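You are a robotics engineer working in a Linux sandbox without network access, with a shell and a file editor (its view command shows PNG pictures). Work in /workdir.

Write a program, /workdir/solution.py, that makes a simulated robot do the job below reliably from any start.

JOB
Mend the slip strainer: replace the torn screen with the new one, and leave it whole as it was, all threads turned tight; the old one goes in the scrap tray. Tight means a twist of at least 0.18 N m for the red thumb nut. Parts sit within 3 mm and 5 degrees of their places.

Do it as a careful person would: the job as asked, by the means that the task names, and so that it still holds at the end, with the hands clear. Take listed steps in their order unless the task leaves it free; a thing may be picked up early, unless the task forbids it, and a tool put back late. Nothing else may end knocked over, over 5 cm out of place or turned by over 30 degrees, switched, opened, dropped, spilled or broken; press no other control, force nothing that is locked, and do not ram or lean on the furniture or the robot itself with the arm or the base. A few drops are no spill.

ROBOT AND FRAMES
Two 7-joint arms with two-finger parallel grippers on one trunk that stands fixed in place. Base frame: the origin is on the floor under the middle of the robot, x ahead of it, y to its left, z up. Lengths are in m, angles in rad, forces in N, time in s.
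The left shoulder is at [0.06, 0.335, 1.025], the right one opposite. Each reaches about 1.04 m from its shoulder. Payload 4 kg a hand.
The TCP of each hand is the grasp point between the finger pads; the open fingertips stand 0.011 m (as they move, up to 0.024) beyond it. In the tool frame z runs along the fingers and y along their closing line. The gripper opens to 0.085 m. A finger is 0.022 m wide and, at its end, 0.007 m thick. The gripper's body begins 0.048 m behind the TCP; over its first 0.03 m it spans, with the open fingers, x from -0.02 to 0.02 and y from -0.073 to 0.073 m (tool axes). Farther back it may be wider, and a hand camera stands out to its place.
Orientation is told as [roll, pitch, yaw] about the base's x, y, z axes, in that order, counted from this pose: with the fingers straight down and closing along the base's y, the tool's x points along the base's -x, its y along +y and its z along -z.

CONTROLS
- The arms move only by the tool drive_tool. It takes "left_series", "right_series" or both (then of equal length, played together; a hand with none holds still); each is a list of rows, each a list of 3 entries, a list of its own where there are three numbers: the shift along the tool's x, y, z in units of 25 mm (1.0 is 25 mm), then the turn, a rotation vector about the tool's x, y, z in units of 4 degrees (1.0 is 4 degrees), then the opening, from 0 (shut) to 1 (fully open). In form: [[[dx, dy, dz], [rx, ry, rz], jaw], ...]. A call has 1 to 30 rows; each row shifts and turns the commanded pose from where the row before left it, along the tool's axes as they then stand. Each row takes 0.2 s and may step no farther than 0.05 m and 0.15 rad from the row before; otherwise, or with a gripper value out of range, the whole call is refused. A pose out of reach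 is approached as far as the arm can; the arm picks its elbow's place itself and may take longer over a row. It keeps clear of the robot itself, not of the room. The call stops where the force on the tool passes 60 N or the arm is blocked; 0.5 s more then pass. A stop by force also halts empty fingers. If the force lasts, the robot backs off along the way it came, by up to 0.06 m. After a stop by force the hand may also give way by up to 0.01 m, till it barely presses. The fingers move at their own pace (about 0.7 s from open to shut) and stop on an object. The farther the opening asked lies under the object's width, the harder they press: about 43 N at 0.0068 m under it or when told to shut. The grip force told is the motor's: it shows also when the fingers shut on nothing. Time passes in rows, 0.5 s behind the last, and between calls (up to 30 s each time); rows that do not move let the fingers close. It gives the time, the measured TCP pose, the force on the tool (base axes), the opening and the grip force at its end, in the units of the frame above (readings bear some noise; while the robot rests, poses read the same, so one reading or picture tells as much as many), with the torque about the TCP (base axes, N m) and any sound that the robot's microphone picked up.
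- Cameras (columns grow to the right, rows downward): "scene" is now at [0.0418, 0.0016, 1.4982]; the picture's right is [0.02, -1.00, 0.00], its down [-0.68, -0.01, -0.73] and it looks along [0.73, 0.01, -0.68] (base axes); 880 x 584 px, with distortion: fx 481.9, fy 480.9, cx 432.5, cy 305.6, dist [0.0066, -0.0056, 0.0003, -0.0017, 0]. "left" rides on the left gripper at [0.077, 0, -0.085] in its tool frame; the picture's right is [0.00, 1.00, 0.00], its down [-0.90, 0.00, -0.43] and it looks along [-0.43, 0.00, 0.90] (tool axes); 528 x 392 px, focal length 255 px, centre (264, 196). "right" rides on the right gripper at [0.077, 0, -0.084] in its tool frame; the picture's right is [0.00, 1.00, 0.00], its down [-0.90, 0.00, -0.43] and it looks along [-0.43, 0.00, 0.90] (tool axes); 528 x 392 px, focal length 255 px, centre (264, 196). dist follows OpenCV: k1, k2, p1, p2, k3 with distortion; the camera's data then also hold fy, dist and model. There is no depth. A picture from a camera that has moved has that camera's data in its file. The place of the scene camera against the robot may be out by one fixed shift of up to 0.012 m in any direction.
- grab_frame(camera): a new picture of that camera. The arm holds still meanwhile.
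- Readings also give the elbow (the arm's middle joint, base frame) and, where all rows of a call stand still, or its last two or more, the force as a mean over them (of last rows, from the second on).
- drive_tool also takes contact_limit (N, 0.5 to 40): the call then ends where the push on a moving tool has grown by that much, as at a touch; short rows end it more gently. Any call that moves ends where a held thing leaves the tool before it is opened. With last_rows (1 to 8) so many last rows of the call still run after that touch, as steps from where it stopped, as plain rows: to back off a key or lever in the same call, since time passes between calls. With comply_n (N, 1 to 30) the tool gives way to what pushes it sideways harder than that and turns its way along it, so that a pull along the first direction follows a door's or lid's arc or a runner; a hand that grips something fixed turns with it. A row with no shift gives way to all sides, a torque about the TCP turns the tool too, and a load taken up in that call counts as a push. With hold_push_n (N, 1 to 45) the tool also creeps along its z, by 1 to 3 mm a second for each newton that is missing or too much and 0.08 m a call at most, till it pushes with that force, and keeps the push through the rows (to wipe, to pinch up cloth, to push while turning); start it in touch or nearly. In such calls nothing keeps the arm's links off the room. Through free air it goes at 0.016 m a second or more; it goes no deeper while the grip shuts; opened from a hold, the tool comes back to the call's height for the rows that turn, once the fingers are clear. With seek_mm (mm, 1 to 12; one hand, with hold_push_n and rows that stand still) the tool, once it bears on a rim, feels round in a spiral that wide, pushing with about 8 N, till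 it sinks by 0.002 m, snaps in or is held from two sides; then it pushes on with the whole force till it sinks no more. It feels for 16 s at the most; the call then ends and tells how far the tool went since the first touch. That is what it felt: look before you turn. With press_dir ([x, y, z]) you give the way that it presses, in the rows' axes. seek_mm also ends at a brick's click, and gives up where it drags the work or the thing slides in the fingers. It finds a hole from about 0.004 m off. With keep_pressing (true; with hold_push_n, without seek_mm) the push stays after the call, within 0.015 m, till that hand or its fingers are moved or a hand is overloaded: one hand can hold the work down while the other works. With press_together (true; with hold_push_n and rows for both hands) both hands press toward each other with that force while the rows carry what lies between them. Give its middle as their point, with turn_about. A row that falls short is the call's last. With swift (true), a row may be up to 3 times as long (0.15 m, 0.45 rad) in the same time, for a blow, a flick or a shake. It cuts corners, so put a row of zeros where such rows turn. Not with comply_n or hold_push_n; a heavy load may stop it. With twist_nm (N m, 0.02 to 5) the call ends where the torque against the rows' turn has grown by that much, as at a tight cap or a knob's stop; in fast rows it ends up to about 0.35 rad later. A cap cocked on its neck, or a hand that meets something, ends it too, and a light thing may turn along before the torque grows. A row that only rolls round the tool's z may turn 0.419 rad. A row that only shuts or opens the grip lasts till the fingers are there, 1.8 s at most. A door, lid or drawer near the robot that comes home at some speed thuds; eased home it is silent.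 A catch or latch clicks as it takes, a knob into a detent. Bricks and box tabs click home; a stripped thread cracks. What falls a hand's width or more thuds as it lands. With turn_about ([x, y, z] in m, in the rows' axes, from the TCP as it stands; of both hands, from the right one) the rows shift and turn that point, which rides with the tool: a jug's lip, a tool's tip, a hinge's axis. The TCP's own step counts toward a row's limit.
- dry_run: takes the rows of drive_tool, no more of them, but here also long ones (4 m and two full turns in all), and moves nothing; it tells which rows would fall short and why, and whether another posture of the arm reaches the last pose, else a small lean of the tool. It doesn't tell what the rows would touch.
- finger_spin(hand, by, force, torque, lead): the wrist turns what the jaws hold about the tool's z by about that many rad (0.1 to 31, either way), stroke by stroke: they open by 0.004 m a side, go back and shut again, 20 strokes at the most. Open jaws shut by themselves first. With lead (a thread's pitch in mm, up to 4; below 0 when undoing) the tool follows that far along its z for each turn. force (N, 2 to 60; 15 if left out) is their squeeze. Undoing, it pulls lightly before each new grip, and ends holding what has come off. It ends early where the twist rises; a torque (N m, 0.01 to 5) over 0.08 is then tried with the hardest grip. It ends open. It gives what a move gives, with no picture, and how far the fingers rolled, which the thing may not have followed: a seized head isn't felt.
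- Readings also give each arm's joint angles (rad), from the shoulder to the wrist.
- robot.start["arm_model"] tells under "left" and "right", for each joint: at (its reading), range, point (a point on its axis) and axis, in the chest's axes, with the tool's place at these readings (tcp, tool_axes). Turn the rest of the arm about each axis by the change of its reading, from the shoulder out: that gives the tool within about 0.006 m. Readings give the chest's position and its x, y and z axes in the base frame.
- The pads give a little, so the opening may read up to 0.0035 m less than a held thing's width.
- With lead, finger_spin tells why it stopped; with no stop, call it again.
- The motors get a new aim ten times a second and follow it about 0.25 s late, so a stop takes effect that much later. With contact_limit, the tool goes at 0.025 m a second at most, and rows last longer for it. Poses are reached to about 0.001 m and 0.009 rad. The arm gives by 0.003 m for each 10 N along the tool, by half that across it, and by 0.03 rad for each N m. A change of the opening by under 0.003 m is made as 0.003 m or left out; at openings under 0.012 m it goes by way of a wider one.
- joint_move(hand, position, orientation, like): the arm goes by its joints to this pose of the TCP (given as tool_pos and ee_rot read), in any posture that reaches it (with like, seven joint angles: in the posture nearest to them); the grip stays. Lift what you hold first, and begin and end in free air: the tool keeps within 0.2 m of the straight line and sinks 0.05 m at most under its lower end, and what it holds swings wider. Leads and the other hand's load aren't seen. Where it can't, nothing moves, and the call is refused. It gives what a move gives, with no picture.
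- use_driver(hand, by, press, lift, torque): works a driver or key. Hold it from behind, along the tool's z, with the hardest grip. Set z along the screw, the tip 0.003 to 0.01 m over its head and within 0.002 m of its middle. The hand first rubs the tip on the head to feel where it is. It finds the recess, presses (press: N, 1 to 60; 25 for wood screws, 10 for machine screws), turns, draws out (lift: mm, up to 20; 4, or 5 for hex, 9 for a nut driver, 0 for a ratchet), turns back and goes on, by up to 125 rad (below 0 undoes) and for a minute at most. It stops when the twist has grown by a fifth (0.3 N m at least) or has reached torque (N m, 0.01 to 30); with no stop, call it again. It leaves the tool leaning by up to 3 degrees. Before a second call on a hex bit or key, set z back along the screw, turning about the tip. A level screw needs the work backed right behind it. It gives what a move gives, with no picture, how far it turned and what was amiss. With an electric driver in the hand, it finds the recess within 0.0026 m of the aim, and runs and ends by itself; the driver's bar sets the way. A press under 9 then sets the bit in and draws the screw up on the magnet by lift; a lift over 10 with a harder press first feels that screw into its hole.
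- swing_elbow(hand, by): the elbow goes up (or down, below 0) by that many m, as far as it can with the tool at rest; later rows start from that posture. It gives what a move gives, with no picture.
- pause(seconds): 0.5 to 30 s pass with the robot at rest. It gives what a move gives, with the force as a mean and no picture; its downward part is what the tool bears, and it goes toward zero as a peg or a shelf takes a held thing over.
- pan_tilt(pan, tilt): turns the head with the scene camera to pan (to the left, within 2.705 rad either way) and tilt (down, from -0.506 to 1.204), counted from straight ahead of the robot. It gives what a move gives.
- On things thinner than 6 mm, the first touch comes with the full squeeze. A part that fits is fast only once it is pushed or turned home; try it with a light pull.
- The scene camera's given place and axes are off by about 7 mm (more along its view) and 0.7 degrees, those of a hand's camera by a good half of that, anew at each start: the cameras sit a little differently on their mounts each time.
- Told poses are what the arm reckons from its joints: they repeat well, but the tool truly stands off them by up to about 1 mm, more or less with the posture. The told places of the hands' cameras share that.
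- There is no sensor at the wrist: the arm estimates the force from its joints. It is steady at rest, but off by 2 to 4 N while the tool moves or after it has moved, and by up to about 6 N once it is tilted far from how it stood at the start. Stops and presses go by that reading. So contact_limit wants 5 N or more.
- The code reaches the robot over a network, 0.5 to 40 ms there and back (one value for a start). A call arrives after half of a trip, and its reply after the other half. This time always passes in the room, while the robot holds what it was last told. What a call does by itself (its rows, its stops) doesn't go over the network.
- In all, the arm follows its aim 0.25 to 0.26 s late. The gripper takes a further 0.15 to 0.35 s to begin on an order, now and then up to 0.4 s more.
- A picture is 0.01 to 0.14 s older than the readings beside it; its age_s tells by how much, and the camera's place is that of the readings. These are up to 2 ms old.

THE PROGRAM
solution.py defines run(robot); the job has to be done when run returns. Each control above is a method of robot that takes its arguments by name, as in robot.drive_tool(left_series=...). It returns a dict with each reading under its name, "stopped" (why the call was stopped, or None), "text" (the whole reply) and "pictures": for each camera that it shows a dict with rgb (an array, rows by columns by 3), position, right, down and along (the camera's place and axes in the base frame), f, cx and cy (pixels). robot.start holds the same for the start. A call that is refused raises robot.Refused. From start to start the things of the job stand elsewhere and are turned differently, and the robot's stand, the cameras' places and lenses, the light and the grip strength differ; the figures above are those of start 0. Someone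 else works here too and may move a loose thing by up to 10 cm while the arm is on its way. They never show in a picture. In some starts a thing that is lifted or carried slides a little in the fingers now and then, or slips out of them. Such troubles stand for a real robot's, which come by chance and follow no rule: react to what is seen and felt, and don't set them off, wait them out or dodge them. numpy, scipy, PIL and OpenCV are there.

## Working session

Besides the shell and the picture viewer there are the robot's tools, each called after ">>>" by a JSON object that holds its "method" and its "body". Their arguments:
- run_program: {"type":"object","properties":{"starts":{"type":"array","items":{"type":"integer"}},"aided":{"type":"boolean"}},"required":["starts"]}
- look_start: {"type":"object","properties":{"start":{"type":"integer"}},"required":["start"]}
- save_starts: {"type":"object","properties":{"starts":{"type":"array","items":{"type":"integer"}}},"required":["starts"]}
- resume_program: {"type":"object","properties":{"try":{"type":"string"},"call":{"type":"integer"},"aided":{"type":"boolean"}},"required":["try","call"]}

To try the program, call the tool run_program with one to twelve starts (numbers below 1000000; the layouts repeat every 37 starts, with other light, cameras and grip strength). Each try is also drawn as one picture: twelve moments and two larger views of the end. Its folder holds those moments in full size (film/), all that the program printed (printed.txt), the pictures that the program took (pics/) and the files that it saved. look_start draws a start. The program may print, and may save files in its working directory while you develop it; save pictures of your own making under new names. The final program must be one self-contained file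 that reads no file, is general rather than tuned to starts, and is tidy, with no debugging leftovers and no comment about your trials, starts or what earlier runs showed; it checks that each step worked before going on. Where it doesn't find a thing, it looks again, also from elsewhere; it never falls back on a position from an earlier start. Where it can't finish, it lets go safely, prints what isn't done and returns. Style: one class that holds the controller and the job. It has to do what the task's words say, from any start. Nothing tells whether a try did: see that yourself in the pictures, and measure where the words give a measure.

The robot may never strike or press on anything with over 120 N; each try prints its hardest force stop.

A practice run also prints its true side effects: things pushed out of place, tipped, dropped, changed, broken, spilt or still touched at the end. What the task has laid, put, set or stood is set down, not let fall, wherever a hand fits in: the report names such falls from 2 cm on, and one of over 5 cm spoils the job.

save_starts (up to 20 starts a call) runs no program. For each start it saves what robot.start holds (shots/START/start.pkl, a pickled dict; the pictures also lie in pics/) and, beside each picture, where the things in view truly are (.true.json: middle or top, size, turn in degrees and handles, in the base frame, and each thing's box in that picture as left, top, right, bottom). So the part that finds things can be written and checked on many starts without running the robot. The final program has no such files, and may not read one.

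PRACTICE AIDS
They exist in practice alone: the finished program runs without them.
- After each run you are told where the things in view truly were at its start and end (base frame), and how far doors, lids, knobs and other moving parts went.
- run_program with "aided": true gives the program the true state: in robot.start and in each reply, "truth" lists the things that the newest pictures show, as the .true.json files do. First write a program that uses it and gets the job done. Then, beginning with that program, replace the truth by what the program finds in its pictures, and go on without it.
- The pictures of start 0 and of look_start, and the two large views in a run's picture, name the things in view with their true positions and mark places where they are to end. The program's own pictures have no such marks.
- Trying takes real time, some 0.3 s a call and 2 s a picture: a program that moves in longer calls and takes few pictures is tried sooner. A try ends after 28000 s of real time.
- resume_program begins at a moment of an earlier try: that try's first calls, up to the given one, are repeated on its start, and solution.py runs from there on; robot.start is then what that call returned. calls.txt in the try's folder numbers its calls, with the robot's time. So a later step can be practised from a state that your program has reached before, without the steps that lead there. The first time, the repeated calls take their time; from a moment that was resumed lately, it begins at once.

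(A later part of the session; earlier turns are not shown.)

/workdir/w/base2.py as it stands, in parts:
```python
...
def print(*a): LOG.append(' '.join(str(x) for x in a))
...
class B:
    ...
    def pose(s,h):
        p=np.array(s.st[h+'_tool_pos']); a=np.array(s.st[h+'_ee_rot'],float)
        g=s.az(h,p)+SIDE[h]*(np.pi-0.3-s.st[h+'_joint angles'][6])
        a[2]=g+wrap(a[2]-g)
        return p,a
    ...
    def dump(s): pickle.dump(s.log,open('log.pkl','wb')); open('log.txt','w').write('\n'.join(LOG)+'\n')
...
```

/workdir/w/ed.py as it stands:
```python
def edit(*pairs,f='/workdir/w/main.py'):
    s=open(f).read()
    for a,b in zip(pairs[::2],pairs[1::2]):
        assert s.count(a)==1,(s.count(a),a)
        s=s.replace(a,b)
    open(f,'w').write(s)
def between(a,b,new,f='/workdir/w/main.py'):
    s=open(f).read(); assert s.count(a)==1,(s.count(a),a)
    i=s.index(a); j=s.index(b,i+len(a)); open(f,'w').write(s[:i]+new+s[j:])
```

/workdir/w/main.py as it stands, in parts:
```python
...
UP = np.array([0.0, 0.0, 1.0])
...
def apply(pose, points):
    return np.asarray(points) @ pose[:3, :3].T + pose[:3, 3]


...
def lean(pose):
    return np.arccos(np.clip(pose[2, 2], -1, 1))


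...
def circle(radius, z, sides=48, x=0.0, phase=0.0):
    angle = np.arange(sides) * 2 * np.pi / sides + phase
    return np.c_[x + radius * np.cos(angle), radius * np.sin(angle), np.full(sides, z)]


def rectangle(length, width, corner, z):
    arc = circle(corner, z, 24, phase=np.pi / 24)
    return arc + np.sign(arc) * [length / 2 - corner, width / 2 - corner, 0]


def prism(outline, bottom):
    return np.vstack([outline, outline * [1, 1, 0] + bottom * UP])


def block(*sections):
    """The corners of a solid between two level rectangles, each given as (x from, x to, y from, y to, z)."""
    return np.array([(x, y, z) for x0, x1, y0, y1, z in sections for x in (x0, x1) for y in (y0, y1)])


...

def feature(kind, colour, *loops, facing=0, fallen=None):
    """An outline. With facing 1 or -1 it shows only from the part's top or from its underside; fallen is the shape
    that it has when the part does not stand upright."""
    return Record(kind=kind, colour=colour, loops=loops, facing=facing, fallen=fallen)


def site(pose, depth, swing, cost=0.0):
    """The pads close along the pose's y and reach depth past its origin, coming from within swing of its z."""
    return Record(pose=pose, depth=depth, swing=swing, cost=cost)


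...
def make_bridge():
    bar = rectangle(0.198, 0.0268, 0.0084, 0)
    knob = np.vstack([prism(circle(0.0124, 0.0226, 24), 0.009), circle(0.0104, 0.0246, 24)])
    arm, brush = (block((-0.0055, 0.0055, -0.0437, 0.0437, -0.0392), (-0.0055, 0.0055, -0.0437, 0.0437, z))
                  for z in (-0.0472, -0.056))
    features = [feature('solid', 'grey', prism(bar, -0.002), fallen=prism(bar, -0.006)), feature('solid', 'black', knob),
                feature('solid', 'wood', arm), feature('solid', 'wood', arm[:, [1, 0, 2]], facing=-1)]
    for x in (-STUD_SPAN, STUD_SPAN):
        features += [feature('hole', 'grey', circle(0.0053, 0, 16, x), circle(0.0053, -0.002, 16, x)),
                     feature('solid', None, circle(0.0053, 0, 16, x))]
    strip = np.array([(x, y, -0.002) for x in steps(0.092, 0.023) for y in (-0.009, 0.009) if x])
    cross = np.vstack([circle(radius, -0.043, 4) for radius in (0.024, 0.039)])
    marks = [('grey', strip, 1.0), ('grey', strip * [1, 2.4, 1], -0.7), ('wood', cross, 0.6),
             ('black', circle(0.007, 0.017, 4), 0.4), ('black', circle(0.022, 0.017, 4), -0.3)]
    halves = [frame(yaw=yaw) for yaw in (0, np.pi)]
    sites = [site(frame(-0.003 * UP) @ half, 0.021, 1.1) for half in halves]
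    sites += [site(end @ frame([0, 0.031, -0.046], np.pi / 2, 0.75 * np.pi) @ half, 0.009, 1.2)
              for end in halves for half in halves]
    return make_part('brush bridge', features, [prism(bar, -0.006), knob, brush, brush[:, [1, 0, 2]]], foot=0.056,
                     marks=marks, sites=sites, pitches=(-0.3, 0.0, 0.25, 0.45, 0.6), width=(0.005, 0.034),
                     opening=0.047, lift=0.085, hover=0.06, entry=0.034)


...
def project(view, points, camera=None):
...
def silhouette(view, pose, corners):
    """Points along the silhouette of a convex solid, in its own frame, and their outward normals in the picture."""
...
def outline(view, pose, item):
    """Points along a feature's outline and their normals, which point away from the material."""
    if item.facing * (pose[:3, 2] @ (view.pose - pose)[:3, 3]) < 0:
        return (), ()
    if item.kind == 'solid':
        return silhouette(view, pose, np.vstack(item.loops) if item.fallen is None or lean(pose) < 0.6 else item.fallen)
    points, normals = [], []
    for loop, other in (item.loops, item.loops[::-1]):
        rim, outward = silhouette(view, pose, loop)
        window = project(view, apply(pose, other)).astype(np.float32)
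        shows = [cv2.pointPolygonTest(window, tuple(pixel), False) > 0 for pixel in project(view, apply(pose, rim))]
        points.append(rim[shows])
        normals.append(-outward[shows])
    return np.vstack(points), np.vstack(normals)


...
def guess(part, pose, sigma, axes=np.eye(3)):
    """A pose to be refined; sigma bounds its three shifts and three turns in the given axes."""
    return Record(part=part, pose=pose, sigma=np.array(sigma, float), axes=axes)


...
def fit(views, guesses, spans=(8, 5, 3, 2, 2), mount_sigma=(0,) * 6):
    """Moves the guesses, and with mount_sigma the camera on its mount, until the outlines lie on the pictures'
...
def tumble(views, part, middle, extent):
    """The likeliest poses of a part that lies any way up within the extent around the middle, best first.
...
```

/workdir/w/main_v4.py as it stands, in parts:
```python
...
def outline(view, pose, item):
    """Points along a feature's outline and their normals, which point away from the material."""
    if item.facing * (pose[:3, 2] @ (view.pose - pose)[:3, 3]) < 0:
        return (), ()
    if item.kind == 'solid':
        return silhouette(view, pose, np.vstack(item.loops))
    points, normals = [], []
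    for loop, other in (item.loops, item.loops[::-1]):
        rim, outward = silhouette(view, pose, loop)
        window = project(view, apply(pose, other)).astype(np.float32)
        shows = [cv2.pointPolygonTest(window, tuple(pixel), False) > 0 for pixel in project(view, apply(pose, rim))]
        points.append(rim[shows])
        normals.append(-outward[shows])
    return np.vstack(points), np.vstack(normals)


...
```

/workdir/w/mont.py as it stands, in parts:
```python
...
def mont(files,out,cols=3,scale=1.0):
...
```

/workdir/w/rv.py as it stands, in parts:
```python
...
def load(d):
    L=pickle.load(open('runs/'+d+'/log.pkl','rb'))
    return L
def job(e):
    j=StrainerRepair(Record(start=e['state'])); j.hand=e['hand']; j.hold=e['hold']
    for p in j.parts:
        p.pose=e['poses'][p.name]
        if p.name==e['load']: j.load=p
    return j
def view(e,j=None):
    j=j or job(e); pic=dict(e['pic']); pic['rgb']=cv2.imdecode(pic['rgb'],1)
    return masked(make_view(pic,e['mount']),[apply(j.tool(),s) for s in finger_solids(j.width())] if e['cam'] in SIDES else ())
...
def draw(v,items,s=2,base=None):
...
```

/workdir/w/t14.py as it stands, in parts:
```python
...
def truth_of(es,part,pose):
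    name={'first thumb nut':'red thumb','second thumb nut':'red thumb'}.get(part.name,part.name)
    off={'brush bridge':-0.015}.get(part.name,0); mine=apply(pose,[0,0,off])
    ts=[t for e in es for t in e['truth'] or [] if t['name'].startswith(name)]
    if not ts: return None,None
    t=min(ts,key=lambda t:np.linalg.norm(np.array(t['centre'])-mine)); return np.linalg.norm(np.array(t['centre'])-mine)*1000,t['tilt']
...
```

View /workdir/w/a.png

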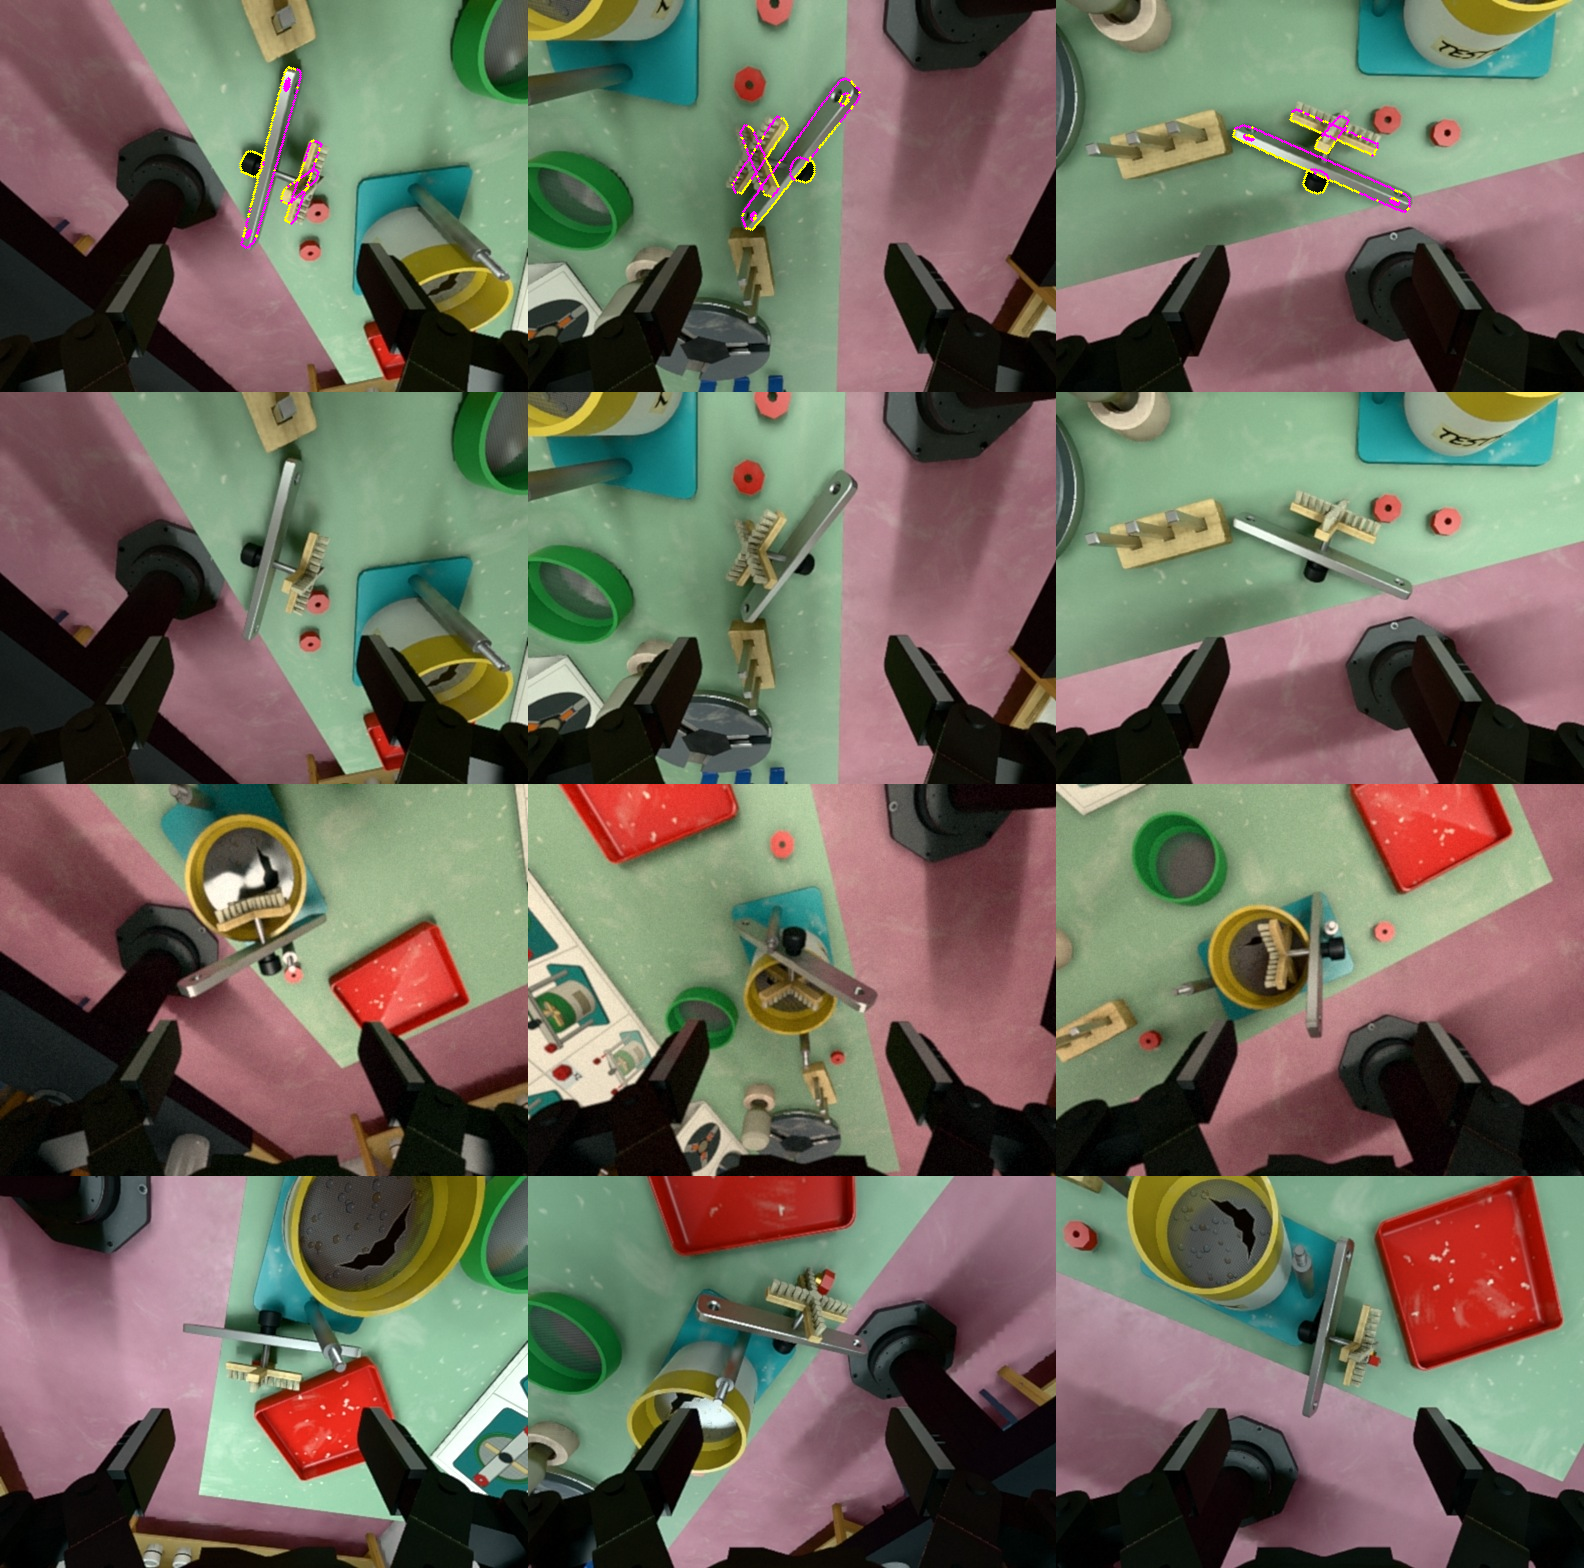

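```bash
cd /workdir; cp w/main.py w/main_v5.py; cat > w/t25.py <<'EOF'
from t14 import *
import main as M, copy
C=pickle.load(open('w/bridge_cases.pkl','rb')); only=[int(a) for a in sys.argv[1:]]
for n,(d,k,es) in enumerate(C):
    if only and n not in only: continue
    e=es[-1]; x=e['examine']; j=job(e); part=j.bridge; views=[view(a) for a in es]
    poses=tumble(views,part,x['place'],x['extent'])
    s=[]
    for p in poses:
        err,tilt=truth_of(es,part,p)
        g=guess(part,p,[0.005]*3+[0.15]*3); fit(views,[g],(8,6,4,3,2,2)); e2,_=truth_of(es,part,g.pose)
        if err<25: s.append('%.0f/%.0f>%.1f/%.0f s%.2f a%.2f'%(err,np.degrees(lean(p))-tilt,e2,np.degrees(lean(g.pose))-tilt,g.seen,g.agreement))
    print(n,d[-4:],k,x['extent'],' | '.join(s))
EOF
python3 w/t25.py 2 3 4 5 6 7 8 9 10 11 12 15 16
```

```text
2 1007 64 0.17 5/-3>2.3/3 s0.40 a0.72 | 5/-4>2.4/3 s0.40 a0.72 | 4/-2>2.3/3 s0.40 a0.72 | 4/-5>7.7/-23 s0.33 a0.71 | 4/-10>5.7/-24 s0.32 a0.70 | 3/-2>2.5/3 s0.41 a0.72
3 1007 67 0.03 5/0>5.2/-10 s0.38 a0.69 | 3/-4>5.5/-10 s0.38 a0.69 | 4/-0>5.9/-10 s0.39 a0.70 | 4/-2>5.9/-11 s0.38 a0.69 | 5/-1>5.2/-10 s0.38 a0.69 | 4/-0>6.0/-10 s0.38 a0.69
4 1007 73 0.17 4/-1>6.2/-8 s0.41 a0.77 | 4/-1>6.1/-8 s0.41 a0.77 | 4/-2>5.5/-9 s0.42 a0.77 | 4/1>6.6/-7 s0.41 a0.77 | 3/-1>5.8/-9 s0.43 a0.78 | 3/-1>6.2/-8 s0.42 a0.77 | 21/-44>15.7/-31 s0.46 a0.72 | 21/-45>15.7/-31 s0.46 a0.71
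5 1007 76 0.03 5/-1>5.0/-11 s0.38 a0.70 | 4/-3>4.9/-11 s0.38 a0.70 | 5/-2>5.3/-11 s0.39 a0.70 | 3/-2>5.0/-11 s0.38 a0.70 | 5/-0>5.0/-11 s0.38 a0.70 | 4/1>5.7/-11 s0.39 a0.71
6 1002 35 0.17 7/0>1.3/0 s0.37 a0.75 | 6/0>1.4/0 s0.38 a0.75 | 18/-21>17.4/-20 s0.22 a0.65 | 7/1>1.4/0 s0.35 a0.73 | 7/1>1.3/0 s0.37 a0.75 | 4/-14>4.5/-19 s0.25 a0.58
7 1002 38 0.03 11/-11>5.5/-1 s0.40 a0.78 | 2/16>4.7/15 s0.38 a0.72 | 7/-2>6.6/3 s0.40 a0.75 | 10/-7>6.6/3 s0.40 a0.76 | 10/-13>5.5/-1 s0.40 a0.77 | 10/-10>5.5/-1 s0.41 a0.78
8 1027 36 0.17 11/-29>10.6/-26 s0.18 a0.61 | 12/-2>3.7/-6 s0.20 a0.67 | 3/5>2.8/6 s0.24 a0.72 | 11/1>3.1/6 s0.25 a0.73 | 15/-2>10.4/-6 s0.20 a0.62 | 11/1>1.7/0 s0.26 a0.69
9 1027 39 0.03 8/-1>7.1/-2 s0.27 a0.53 | 11/2>7.2/-1 s0.27 a0.53 | 10/-0>7.2/-1 s0.27 a0.53 | 10/3>7.2/-1 s0.27 a0.53 | 8/-12>7.0/-10 s0.29 a0.63 | 6/-5>5.8/-8 s0.29 a0.61
10 1027 48 0.17 6/-8>5.5/-3 s0.26 a0.55 | 5/-9>5.5/-3 s0.26 a0.54 | 9/-6>5.6/-3 s0.26 a0.55 | 8/-7>5.7/-3 s0.26 a0.55 | 7/0>5.5/-3 s0.25 a0.54 | 6/-11>8.7/-12 s0.29 a0.63 | 22/26>21.4/28 s0.15 a0.41
11 1027 51 0.17 2/-4>6.6/-6 s0.23 a0.57 | 2/-5>6.7/-6 s0.23 a0.58 | 12/-5>6.1/-5 s0.21 a0.50 | 12/-5>6.0/-5 s0.20 a0.50 | 7/-5>4.6/-6 s0.22 a0.57 | 24/-17>20.4/-16 s0.19 a0.48 | 12/-11>10.7/-7 s0.22 a0.53
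12 1029 37 0.17 4/3>2.8/5 s0.48 a0.90 | 5/6>2.9/6 s0.48 a0.90 | 5/-4>2.5/3 s0.45 a0.87 | 11/2>3.0/4 s0.45 a0.87 | 11/-3>3.0/3 s0.45 a0.87 | 12/5>3.0/4 s0.47 a0.88
15 1029 46 0.17 7/13>8.5/9 s0.36 a0.78 | 7/-14>6.7/-6 s0.39 a0.82 | 4/4>8.5/9 s0.36 a0.78 | 21/-31>26.3/-22 s0.27 a0.60 | 21/-31>26.3/-22 s0.27 a0.60
16 1029 52 0.03 4/5>2.2/3 s0.40 a0.80 | 5/6>2.2/3 s0.40 a0.80 | 4/-4>2.2/3 s0.40 a0.80 | 6/2>2.1/3 s0.39 a0.79 | 4/8>2.2/3 s0.39 a0.79 | 9/7>2.1/4 s0.41 a0.81
```

```bash
cd /workdir/w && python3 - <<'EOF'
from ed import *
between('def feature(kind','def site(','''def feature(kind, colour, *loops, facing=0, upright=None):
    """An outline. With facing 1 or -1 it shows only from the part's top or from its underside; with upright True or
    False it is used only while the part is, or is not, about upright."""
    return Record(kind=kind, colour=colour, loops=loops, facing=facing, upright=upright)


''')
edit('''        return silhouette(view, pose, np.vstack(item.loops) if item.fallen is None or lean(pose) < 0.6 else item.fallen)
''','''        return silhouette(view, pose, np.vstack(item.loops))
''','''    if item.facing * (pose[:3, 2] @ (view.pose - pose)[:3, 3]) < 0:
''','''    if item.facing * (pose[:3, 2] @ (view.pose - pose)[:3, 3]) < 0 or item.upright == (lean(pose) > 0.6):
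''',
'''feature('solid', 'grey', prism(bar, -0.002), fallen=prism(bar, -0.006)), feature('solid', 'black', knob),
                feature('solid', 'wood', arm), feature('solid', 'wood', arm[:, [1, 0, 2]], facing=-1)]
''','''feature('solid', 'grey', prism(bar, -0.002), upright=True), feature('solid', 'black', knob),
                feature('solid', 'wood', arm), feature('solid', 'wood', arm[:, [1, 0, 2]], facing=-1),
                feature('solid', None, prism(bar, -0.006), upright=False),
                feature('solid', None, bar, facing=1, upright=False),
                feature('solid', None, bar - 0.006 * UP, facing=-1, upright=False)]
''',
'''circle(0.0053, -0.002, 16, x)),''','''circle(0.0053, -0.002, 16, x), upright=True),''',
'''feature('solid', None, circle(0.0053, 0, 16, x))]''','''feature('solid', None, circle(0.0053, 0, 16, x), facing=1)]''')
EOF
cd /workdir; sed -i "s/g=guess(part,p,\[0.005\]\*3+\[0.15\]\*3); fit(views,\[g\],(8,6,4,3,2,2))/g=guess(part,p,[0.005]*3+[0.15]*3); fit(views,[g],eval(os.environ['SP']))/; 1i import os" w/t25.py; (SP='(8,6,4,3,2,2)' python3 w/t25.py 2 3 4 5 6 7 8 9 10 11 12 15 16 > w/o1.txt &) ; SP='(4,4,3,3,2,2)' python3 w/t25.py 2 3 4 5 6 7 8 9 10 11 12 15 16; sleep 3; echo; cat w/o1.txt
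```

```text
2 1007 64 0.17 5/-3>2.8/7 s0.58 a0.98 | 5/-4>3.1/7 s0.58 a0.98 | 4/-2>2.7/7 s0.58 a0.98 | 4/-5>2.9/7 s0.58 a0.98 | 4/-10>5.5/-24 s0.44 a0.88 | 3/-2>3.1/7 s0.58 a0.98
3 1007 67 0.03 5/0>4.7/-1 s0.36 a0.93 | 3/-4>6.9/-11 s0.43 a0.87 | 4/-0>5.3/-1 s0.37 a0.93 | 4/-2>7.2/-11 s0.42 a0.87 | 5/-1>6.8/-11 s0.43 a0.87 | 4/-0>2.6/-2 s0.35 a0.94
4 1007 73 0.17 4/-1>8.3/1 s0.46 a0.91 | 4/-1>5.4/-11 s0.48 a0.90 | 4/-2>4.8/-1 s0.44 a0.95 | 4/1>6.3/-11 s0.48 a0.90 | 3/-1>4.3/9 s0.55 a0.96 | 3/-1>4.3/9 s0.55 a0.96 | 21/-44>21.5/-44 s0.50 a0.84 | 21/-45>17.8/-45 s0.61 a0.86
5 1007 76 0.03 5/-1>4.8/-1 s0.37 a0.93 | 4/-3>4.9/-1 s0.36 a0.93 | 5/-2>7.2/-11 s0.41 a0.87 | 3/-2>7.2/-11 s0.41 a0.87 | 5/-0>7.3/-11 s0.41 a0.87 | 4/1>2.7/-2 s0.35 a0.94
6 1002 35 0.17 7/0>4.7/0 s0.34 a0.90 | 6/0>6.6/1 s0.36 a0.88 | 18/-21>18.7/-21 s0.33 a0.90 | 7/1>3.3/1 s0.40 a0.93 | 7/1>3.0/1 s0.40 a0.93 | 4/-14>4.6/-13 s0.28 a0.84
7 1002 38 0.03 11/-11>14.6/-13 s0.53 a0.89 | 2/16>11.5/18 s0.50 a0.92 | 7/-2>4.0/9 s0.54 a0.94 | 10/-7>14.6/-13 s0.53 a0.89 | 10/-13>7.8/-19 s0.59 a0.92 | 10/-10>7.8/-19 s0.59 a0.92
8 1027 36 0.17 11/-29>11.6/-28 s0.25 a0.87 | 12/-2>7.3/-4 s0.25 a0.85 | 3/5>2.9/6 s0.42 a0.88 | 11/1>4.8/1 s0.41 a0.90 | 15/-2>13.9/-4 s0.26 a0.86 | 11/1>9.4/1 s0.27 a0.87
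9 1027 39 0.03 8/-1>3.6/-2 s0.44 a0.93 | 11/2>7.6/7 s0.35 a0.88 | 10/-0>11.1/-2 s0.46 a0.90 | 10/3>3.7/-2 s0.44 a0.93 | 8/-12>6.0/-10 s0.38 a0.88 | 6/-5>5.0/0 s0.39 a0.90
10 1027 48 0.17 6/-8>4.5/-6 s0.38 a0.91 | 5/-9>4.0/-7 s0.38 a0.90 | 9/-6>5.8/-1 s0.39 a0.92 | 8/-7>4.0/-2 s0.41 a0.93 | 7/0>6.5/7 s0.32 a0.87 | 6/-11>4.5/-11 s0.31 a0.87 | 22/26>22.5/28 s0.28 a0.87
11 1027 51 0.17 2/-4>2.1/-4 s0.31 a0.84 | 2/-5>2.5/-5 s0.33 a0.86 | 12/-5>14.1/-5 s0.27 a0.85 | 12/-5>9.2/-4 s0.28 a0.82 | 7/-5>6.3/-6 s0.29 a0.81 | 24/-17>22.8/-17 s0.30 a0.85 | 12/-11>13.0/-7 s0.34 a0.90
12 1029 37 0.17 4/3>2.4/8 s0.61 a0.97 | 5/6>2.4/8 s0.61 a0.97 | 5/-4>2.3/7 s0.62 a0.97 | 11/2>2.2/7 s0.61 a0.97 | 11/-3>2.2/7 s0.61 a0.97 | 12/5>2.2/7 s0.61 a0.97
15 1029 46 0.17 7/13>9.9/8 s0.45 a0.92 | 7/-14>6.4/-6 s0.43 a0.94 | 4/4>3.4/2 s0.43 a0.96 | 21/-31>22.9/-35 s0.44 a0.88 | 21/-31>23.5/-35 s0.44 a0.88
16 1029 52 0.03 4/5>4.7/11 s0.50 a0.91 | 5/6>4.1/9 s0.45 a0.91 | 4/-4>2.8/2 s0.48 a0.97 | 6/2>6.3/7 s0.44 a0.88 | 4/8>2.4/11 s0.43 a0.93 | 9/7>5.5/10 s0.48 a0.91

2 1007 64 0.17 5/-3>2.8/7 s0.58 a0.98 | 5/-4>3.1/7 s0.58 a0.98 | 4/-2>2.9/7 s0.58 a0.98 | 4/-5>3.0/7 s0.58 a0.98 | 4/-10>4.1/7 s0.59 a0.98 | 3/-2>3.2/7 s0.58 a0.98
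3 1007 67 0.03 5/0>2.8/9 s0.52 a0.94 | 3/-4>2.4/9 s0.52 a0.94 | 4/-0>2.4/9 s0.52 a0.94 | 4/-2>1.1/2 s0.38 a0.97 | 5/-1>2.6/9 s0.52 a0.94 | 4/-0>2.8/10 s0.52 a0.94
4 1007 73 0.17 4/-1>4.3/9 s0.55 a0.96 | 4/-1>4.3/9 s0.55 a0.96 | 4/-2>4.4/9 s0.55 a0.96 | 4/1>4.2/9 s0.55 a0.96 | 3/-1>4.3/9 s0.55 a0.96 | 3/-1>4.3/9 s0.55 a0.96 | 21/-44>25.0/-28 s0.49 a0.86 | 21/-45>22.2/-43 s0.50 a0.83
5 1007 76 0.03 5/-1>1.5/1 s0.38 a0.96 | 4/-3>1.5/1 s0.37 a0.96 | 5/-2>1.5/1 s0.38 a0.96 | 3/-2>1.5/1 s0.38 a0.96 | 5/-0>1.5/1 s0.38 a0.97 | 4/1>1.5/1 s0.38 a0.97
6 1002 35 0.17 7/0>1.5/4 s0.38 a0.94 | 6/0>2.5/3 s0.38 a0.94 | 18/-21>13.6/-18 s0.33 a0.90 | 7/1>1.7/4 s0.39 a0.94 | 7/1>1.5/4 s0.39 a0.94 | 4/-14>2.9/-6 s0.35 a0.90
7 1002 38 0.03 11/-11>15.5/-1 s0.51 a0.91 | 2/16>3.9/3 s0.49 a0.97 | 7/-2>1.5/-0 s0.51 a0.96 | 10/-7>1.4/-0 s0.51 a0.96 | 10/-13>7.3/-20 s0.44 a0.91 | 10/-10>1.5/-0 s0.52 a0.96
8 1027 36 0.17 11/-29>10.5/-22 s0.26 a0.85 | 12/-2>2.2/1 s0.33 a0.91 | 3/5>2.6/1 s0.31 a0.91 | 11/1>2.1/2 s0.28 a0.92 | 15/-2>11.1/-3 s0.28 a0.88 | 11/1>2.1/0 s0.30 a0.91
9 1027 39 0.03 8/-1>1.6/1 s0.46 a0.95 | 11/2>1.0/-1 s0.47 a0.93 | 10/-0>0.9/-1 s0.47 a0.93 | 10/3>0.9/-1 s0.47 a0.93 | 8/-12>5.4/-10 s0.41 a0.89 | 6/-5>3.4/-0 s0.41 a0.92
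10 1027 48 0.17 6/-8>0.7/-0 s0.47 a0.94 | 5/-9>0.8/0 s0.46 a0.95 | 9/-6>0.8/-1 s0.46 a0.94 | 8/-7>0.8/-1 s0.46 a0.94 | 7/0>0.8/-1 s0.47 a0.94 | 6/-11>1.1/-0 s0.43 a0.94 | 22/26>15.1/22 s0.27 a0.84
11 1027 51 0.17 2/-4>1.9/-1 s0.32 a0.84 | 2/-5>2.2/1 s0.34 a0.90 | 12/-5>5.6/-5 s0.31 a0.88 | 12/-5>5.6/-5 s0.31 a0.87 | 7/-5>5.4/-4 s0.32 a0.86 | 24/-17>20.6/-18 s0.33 a0.87 | 12/-11>5.5/-5 s0.31 a0.87
12 1029 37 0.17 4/3>2.3/7 s0.62 a0.97 | 5/6>2.3/8 s0.61 a0.97 | 5/-4>2.3/7 s0.62 a0.97 | 11/2>2.2/7 s0.61 a0.97 | 11/-3>2.2/7 s0.61 a0.97 | 12/5>2.2/7 s0.61 a0.97
15 1029 46 0.17 7/13>1.7/9 s0.39 a0.93 | 7/-14>6.4/-6 s0.43 a0.94 | 4/4>2.3/3 s0.34 a0.95 | 21/-31>14.6/-32 s0.25 a0.81 | 21/-31>23.6/-35 s0.45 a0.88
16 1029 52 0.03 4/5>2.5/7 s0.47 a0.94 | 5/6>2.4/7 s0.48 a0.94 | 4/-4>2.7/7 s0.47 a0.94 | 6/2>1.5/8 s0.49 a0.95 | 4/8>1.7/8 s0.49 a0.94 | 9/7>2.6/7 s0.47 a0.94
```

```bash
cd /workdir; cat > w/t26.py <<'EOF'
from t14 import *
C=pickle.load(open('w/bridge_cases.pkl','rb')); sel=[2,3,5,7,9,10,12,16,17,18]
data=[]
for n in sel:
    d,k,es=C[n]; e=es[-1]; x=e['examine']; j=job(e); part=j.bridge; views=[view(a) for a in es]
    gs=[]
    for p in tumble(views,part,x['place'],x['extent'])[:6]:
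        g=guess(part,p,[0.005]*3+[0.15]*3); fit(views,[g],(8,6,4,3,2,2)); err,tilt=truth_of(es,part,g.pose); gs.append((err+abs(np.degrees(lean(g.pose))-tilt)/2,g.pose))
    data.append((es,views,min(gs,key=lambda a:a[0])[1]))
pickle.dump([(es,p) for es,v,p in data],open('w/bridge_fit.pkl','wb'))
ims=[]
for es,views,p in data[1:2]+data[6:7]+data[9:10]:
    for v in views:
        c=project(v,apply(p,[[0.06,0,0]]))[0].astype(int); s=6; r=50
        a=draw(v,[(make_bridge(),p)],s); b=draw(v,[],s)
        sl=(slice(max(c[1]-r,0)*s,(c[1]+r)*s),slice(max(c[0]-r,0)*s,(c[0]+r)*s)); ims+=[a[sl]]
mont(ims,'w/a.png',3)
EOF
python3 w/t26.py
```

```text
(no output)
```

View /workdir/w/a.png

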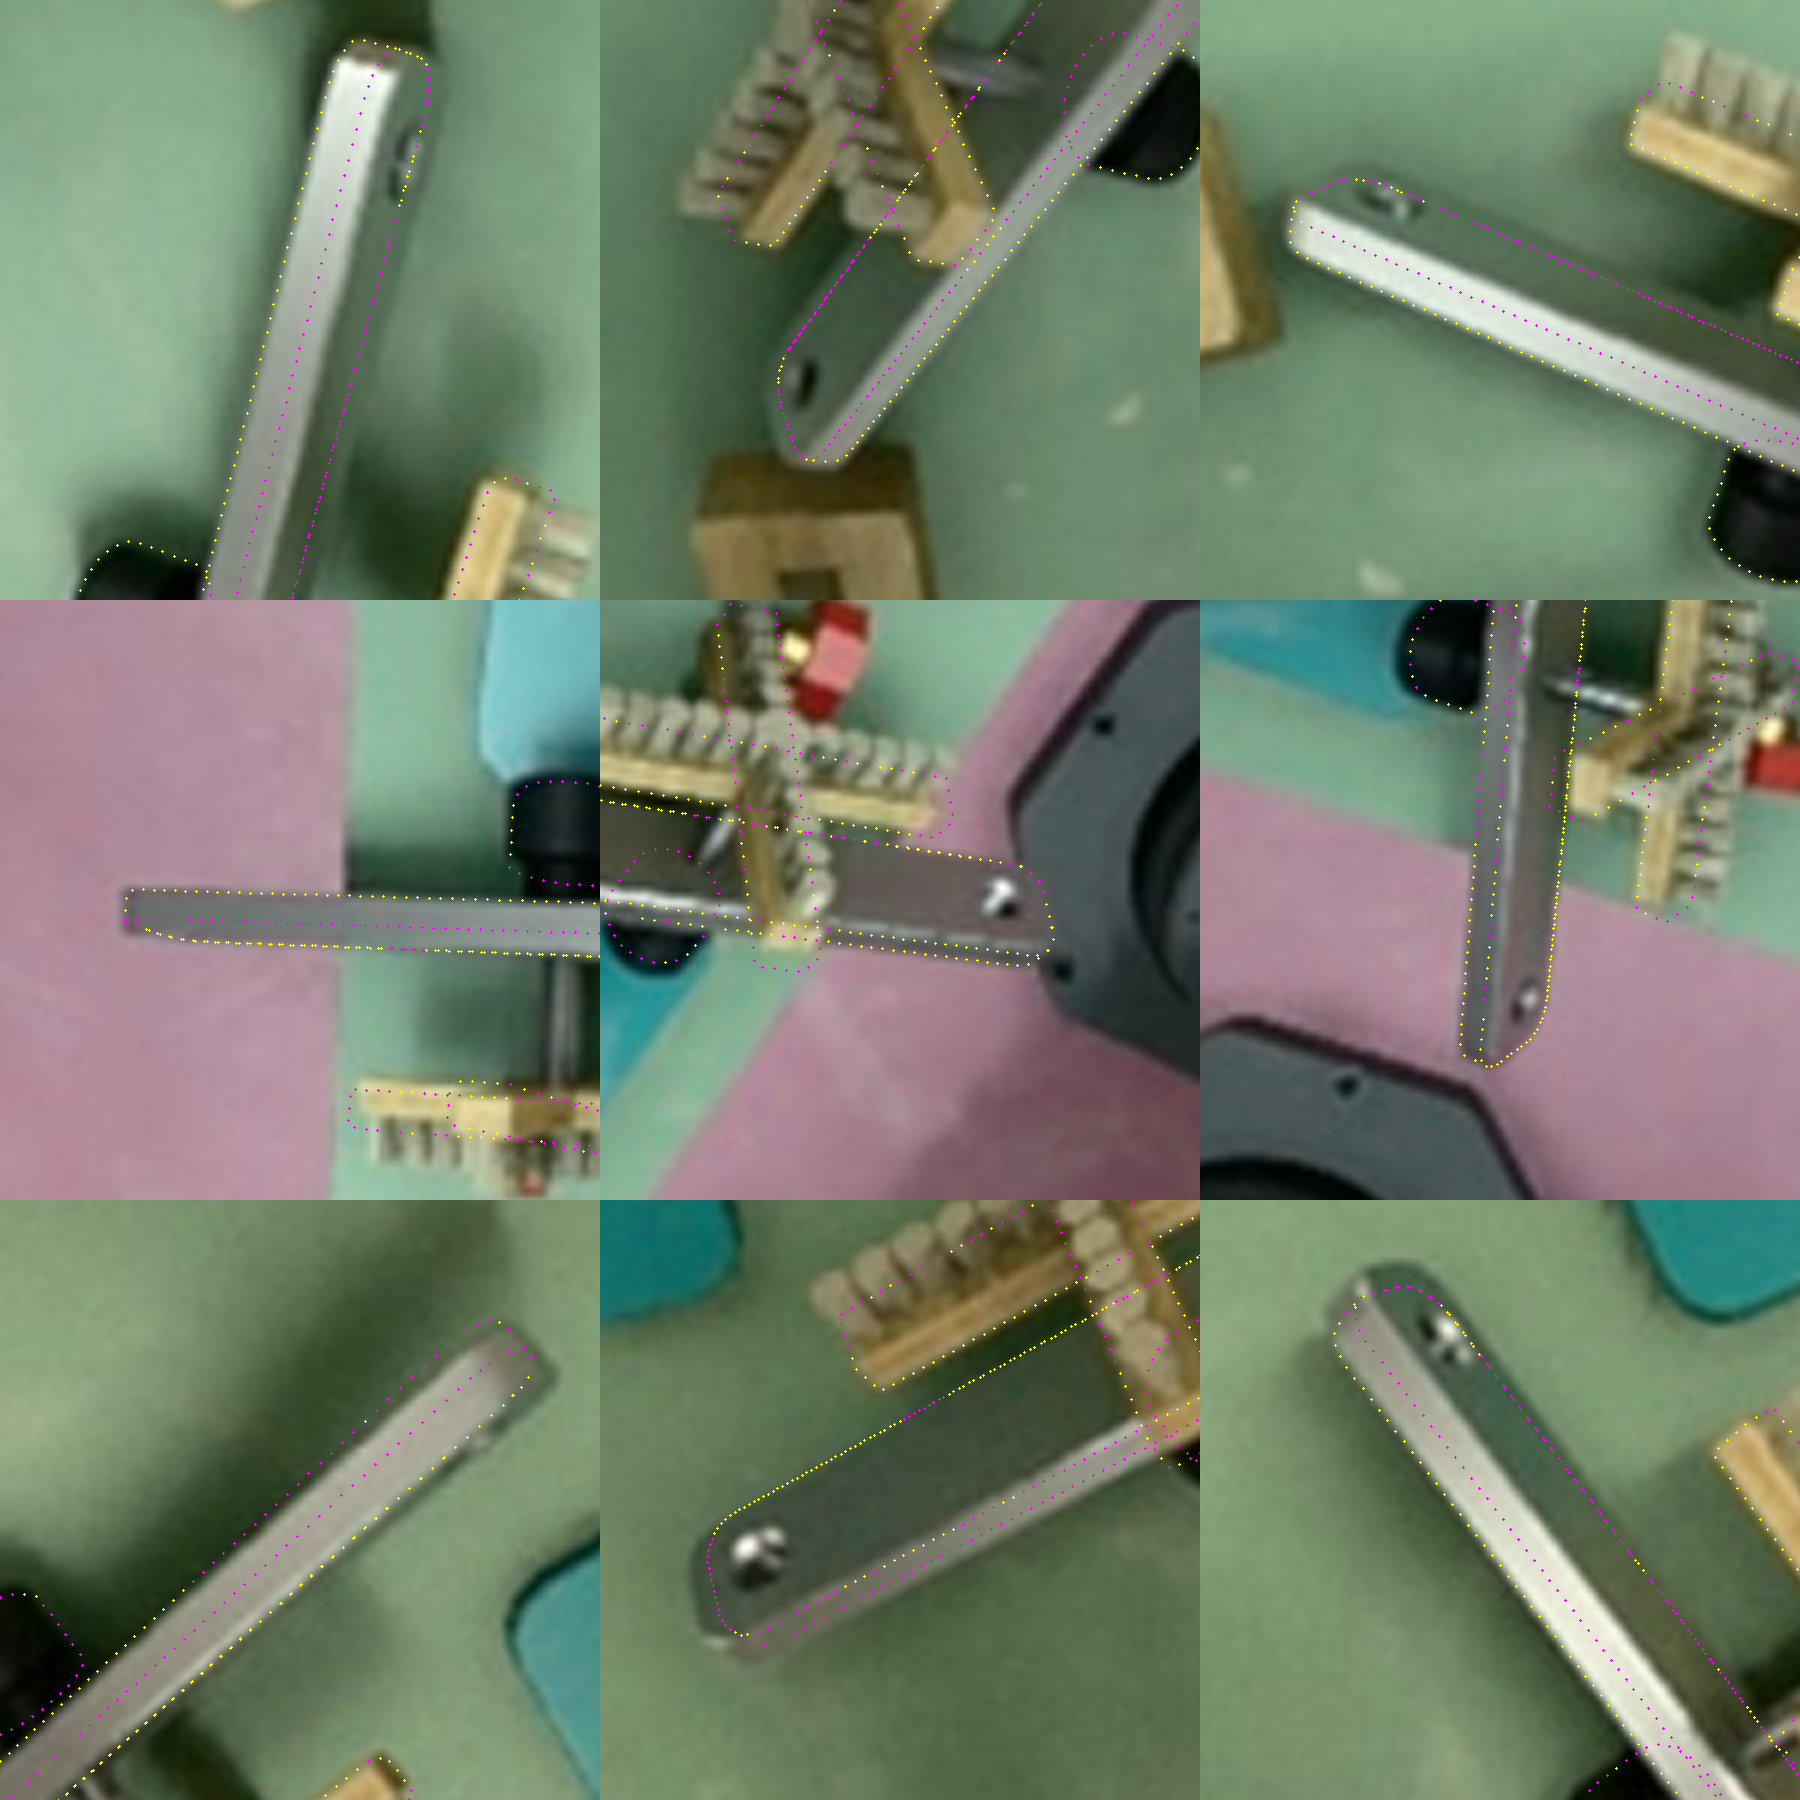

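```bash
cd /workdir; cat > w/t27.py <<'EOF'
from t14 import *
D=pickle.load(open('w/bridge_fit.pkl','rb')); V=[[view(a) for a in es] for es,p in D]
def mk(t=0.01,L=0.198,W=0.0268,a0=-0.0392,a1=-0.0472,al=0.0437,aw=0.0055,top=0.0):
    b=make_bridge(); bar=rectangle(L,W,0.0084,top); arm=block((-aw,aw,-al,al,a0),(-aw,aw,-al,al,a1))
    f=b.features
    f[2].loops=(arm,); f[3].loops=(arm[:,[1,0,2]],); f[4].loops=(prism(bar,-t),); f[5].loops=(bar,); f[6].loops=(bar*[1,1,0]-t*UP,)
    return b
def ev(**k):
    b=mk(**k); r=[]
    for (es,p),views in zip(D,V):
        g=guess(b,p,[0.005]*3+[0.15]*3); fit(views,[g],(6,4,3,2,2)); err,tilt=truth_of(es,b,g.pose); r.append((g.seen,err,np.degrees(lean(g.pose))-tilt))
    r=np.array(r); print(k,'seen %.3f err %.1f tilt %.1f'%(r[:,0].mean(),r[:,1].mean(),abs(r[:,2]).mean()),np.round(r[:,0],2),flush=True)
for t in (0.008,0.009,0.01,0.011): ev(t=t)
for L in (0.2,0.202,0.204): ev(L=L)
for W in (0.025,0.026,0.028): ev(W=W)
for a1 in (-0.044,-0.045,-0.046): ev(a1=a1)
for a0 in (-0.038,-0.040): ev(a1=-0.045,a0=a0)
for aw in (0.004,0.005): ev(a1=-0.045,aw=aw)
for al in (0.042,0.045): ev(a1=-0.045,al=al)
EOF
python3 w/t27.py
```

```text
{'t': 0.008} seen 0.623 err 1.7 tilt 3.4 [0.63 0.63 0.61 0.63 0.61 0.61 0.68 0.6  0.62 0.59]
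{'t': 0.009} seen 0.680 err 1.3 tilt 2.2 [0.64 0.7  0.7  0.71 0.64 0.67 0.72 0.71 0.66 0.65]
{'t': 0.01} seen 0.683 err 1.1 tilt 1.1 [0.67 0.71 0.69 0.72 0.66 0.66 0.71 0.68 0.65 0.67]
{'t': 0.011} seen 0.687 err 1.8 tilt 0.7 [0.65 0.74 0.73 0.66 0.6  0.63 0.72 0.72 0.69 0.71]
{'L': 0.2} seen 0.678 err 1.2 tilt 1.1 [0.67 0.7  0.69 0.72 0.66 0.65 0.7  0.67 0.64 0.67]
{'L': 0.202} seen 0.659 err 1.1 tilt 1.1 [0.66 0.68 0.66 0.71 0.64 0.63 0.69 0.66 0.63 0.64]
{'L': 0.204} seen 0.644 err 1.1 tilt 1.1 [0.64 0.66 0.65 0.7  0.62 0.61 0.68 0.64 0.61 0.62]
{'W': 0.025} seen 0.705 err 1.3 tilt 1.6 [0.67 0.75 0.73 0.73 0.66 0.65 0.73 0.73 0.69 0.7 ]
{'W': 0.026} seen 0.700 err 1.1 tilt 1.0 [0.68 0.75 0.74 0.74 0.66 0.67 0.72 0.68 0.68 0.68]
{'W': 0.028} seen 0.672 err 1.3 tilt 1.6 [0.64 0.69 0.68 0.73 0.65 0.65 0.72 0.67 0.62 0.66]
{'a1': -0.044} seen 0.700 err 1.3 tilt 1.2 [0.68 0.73 0.71 0.74 0.67 0.67 0.72 0.76 0.66 0.67]
{'a1': -0.045} seen 0.701 err 1.3 tilt 1.2 [0.68 0.72 0.71 0.73 0.68 0.68 0.74 0.74 0.66 0.68]
{'a1': -0.046} seen 0.695 err 1.1 tilt 1.1 [0.68 0.71 0.7  0.73 0.68 0.67 0.72 0.71 0.66 0.68]
{'a1': -0.045, 'a0': -0.038} seen 0.734 err 1.1 tilt 0.6 [0.7  0.77 0.76 0.77 0.7  0.7  0.76 0.74 0.7  0.75]
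{'a1': -0.045, 'a0': -0.04} seen 0.691 err 1.3 tilt 1.4 [0.65 0.7  0.69 0.72 0.68 0.68 0.73 0.74 0.65 0.67]
{'a1': -0.045, 'aw': 0.004} seen 0.684 err 1.2 tilt 1.3 [0.65 0.69 0.68 0.72 0.67 0.68 0.73 0.69 0.65 0.67]
{'a1': -0.045, 'aw': 0.005} seen 0.695 err 1.3 tilt 1.3 [0.67 0.7  0.7  0.73 0.68 0.68 0.73 0.75 0.64 0.68]
{'a1': -0.045, 'al': 0.042} seen 0.701 err 1.3 tilt 1.2 [0.69 0.71 0.7  0.73 0.68 0.68 0.74 0.76 0.66 0.68]
{'a1': -0.045, 'al': 0.045} seen 0.694 err 1.3 tilt 1.2 [0.66 0.71 0.69 0.73 0.67 0.68 0.73 0.74 0.65 0.67]
```

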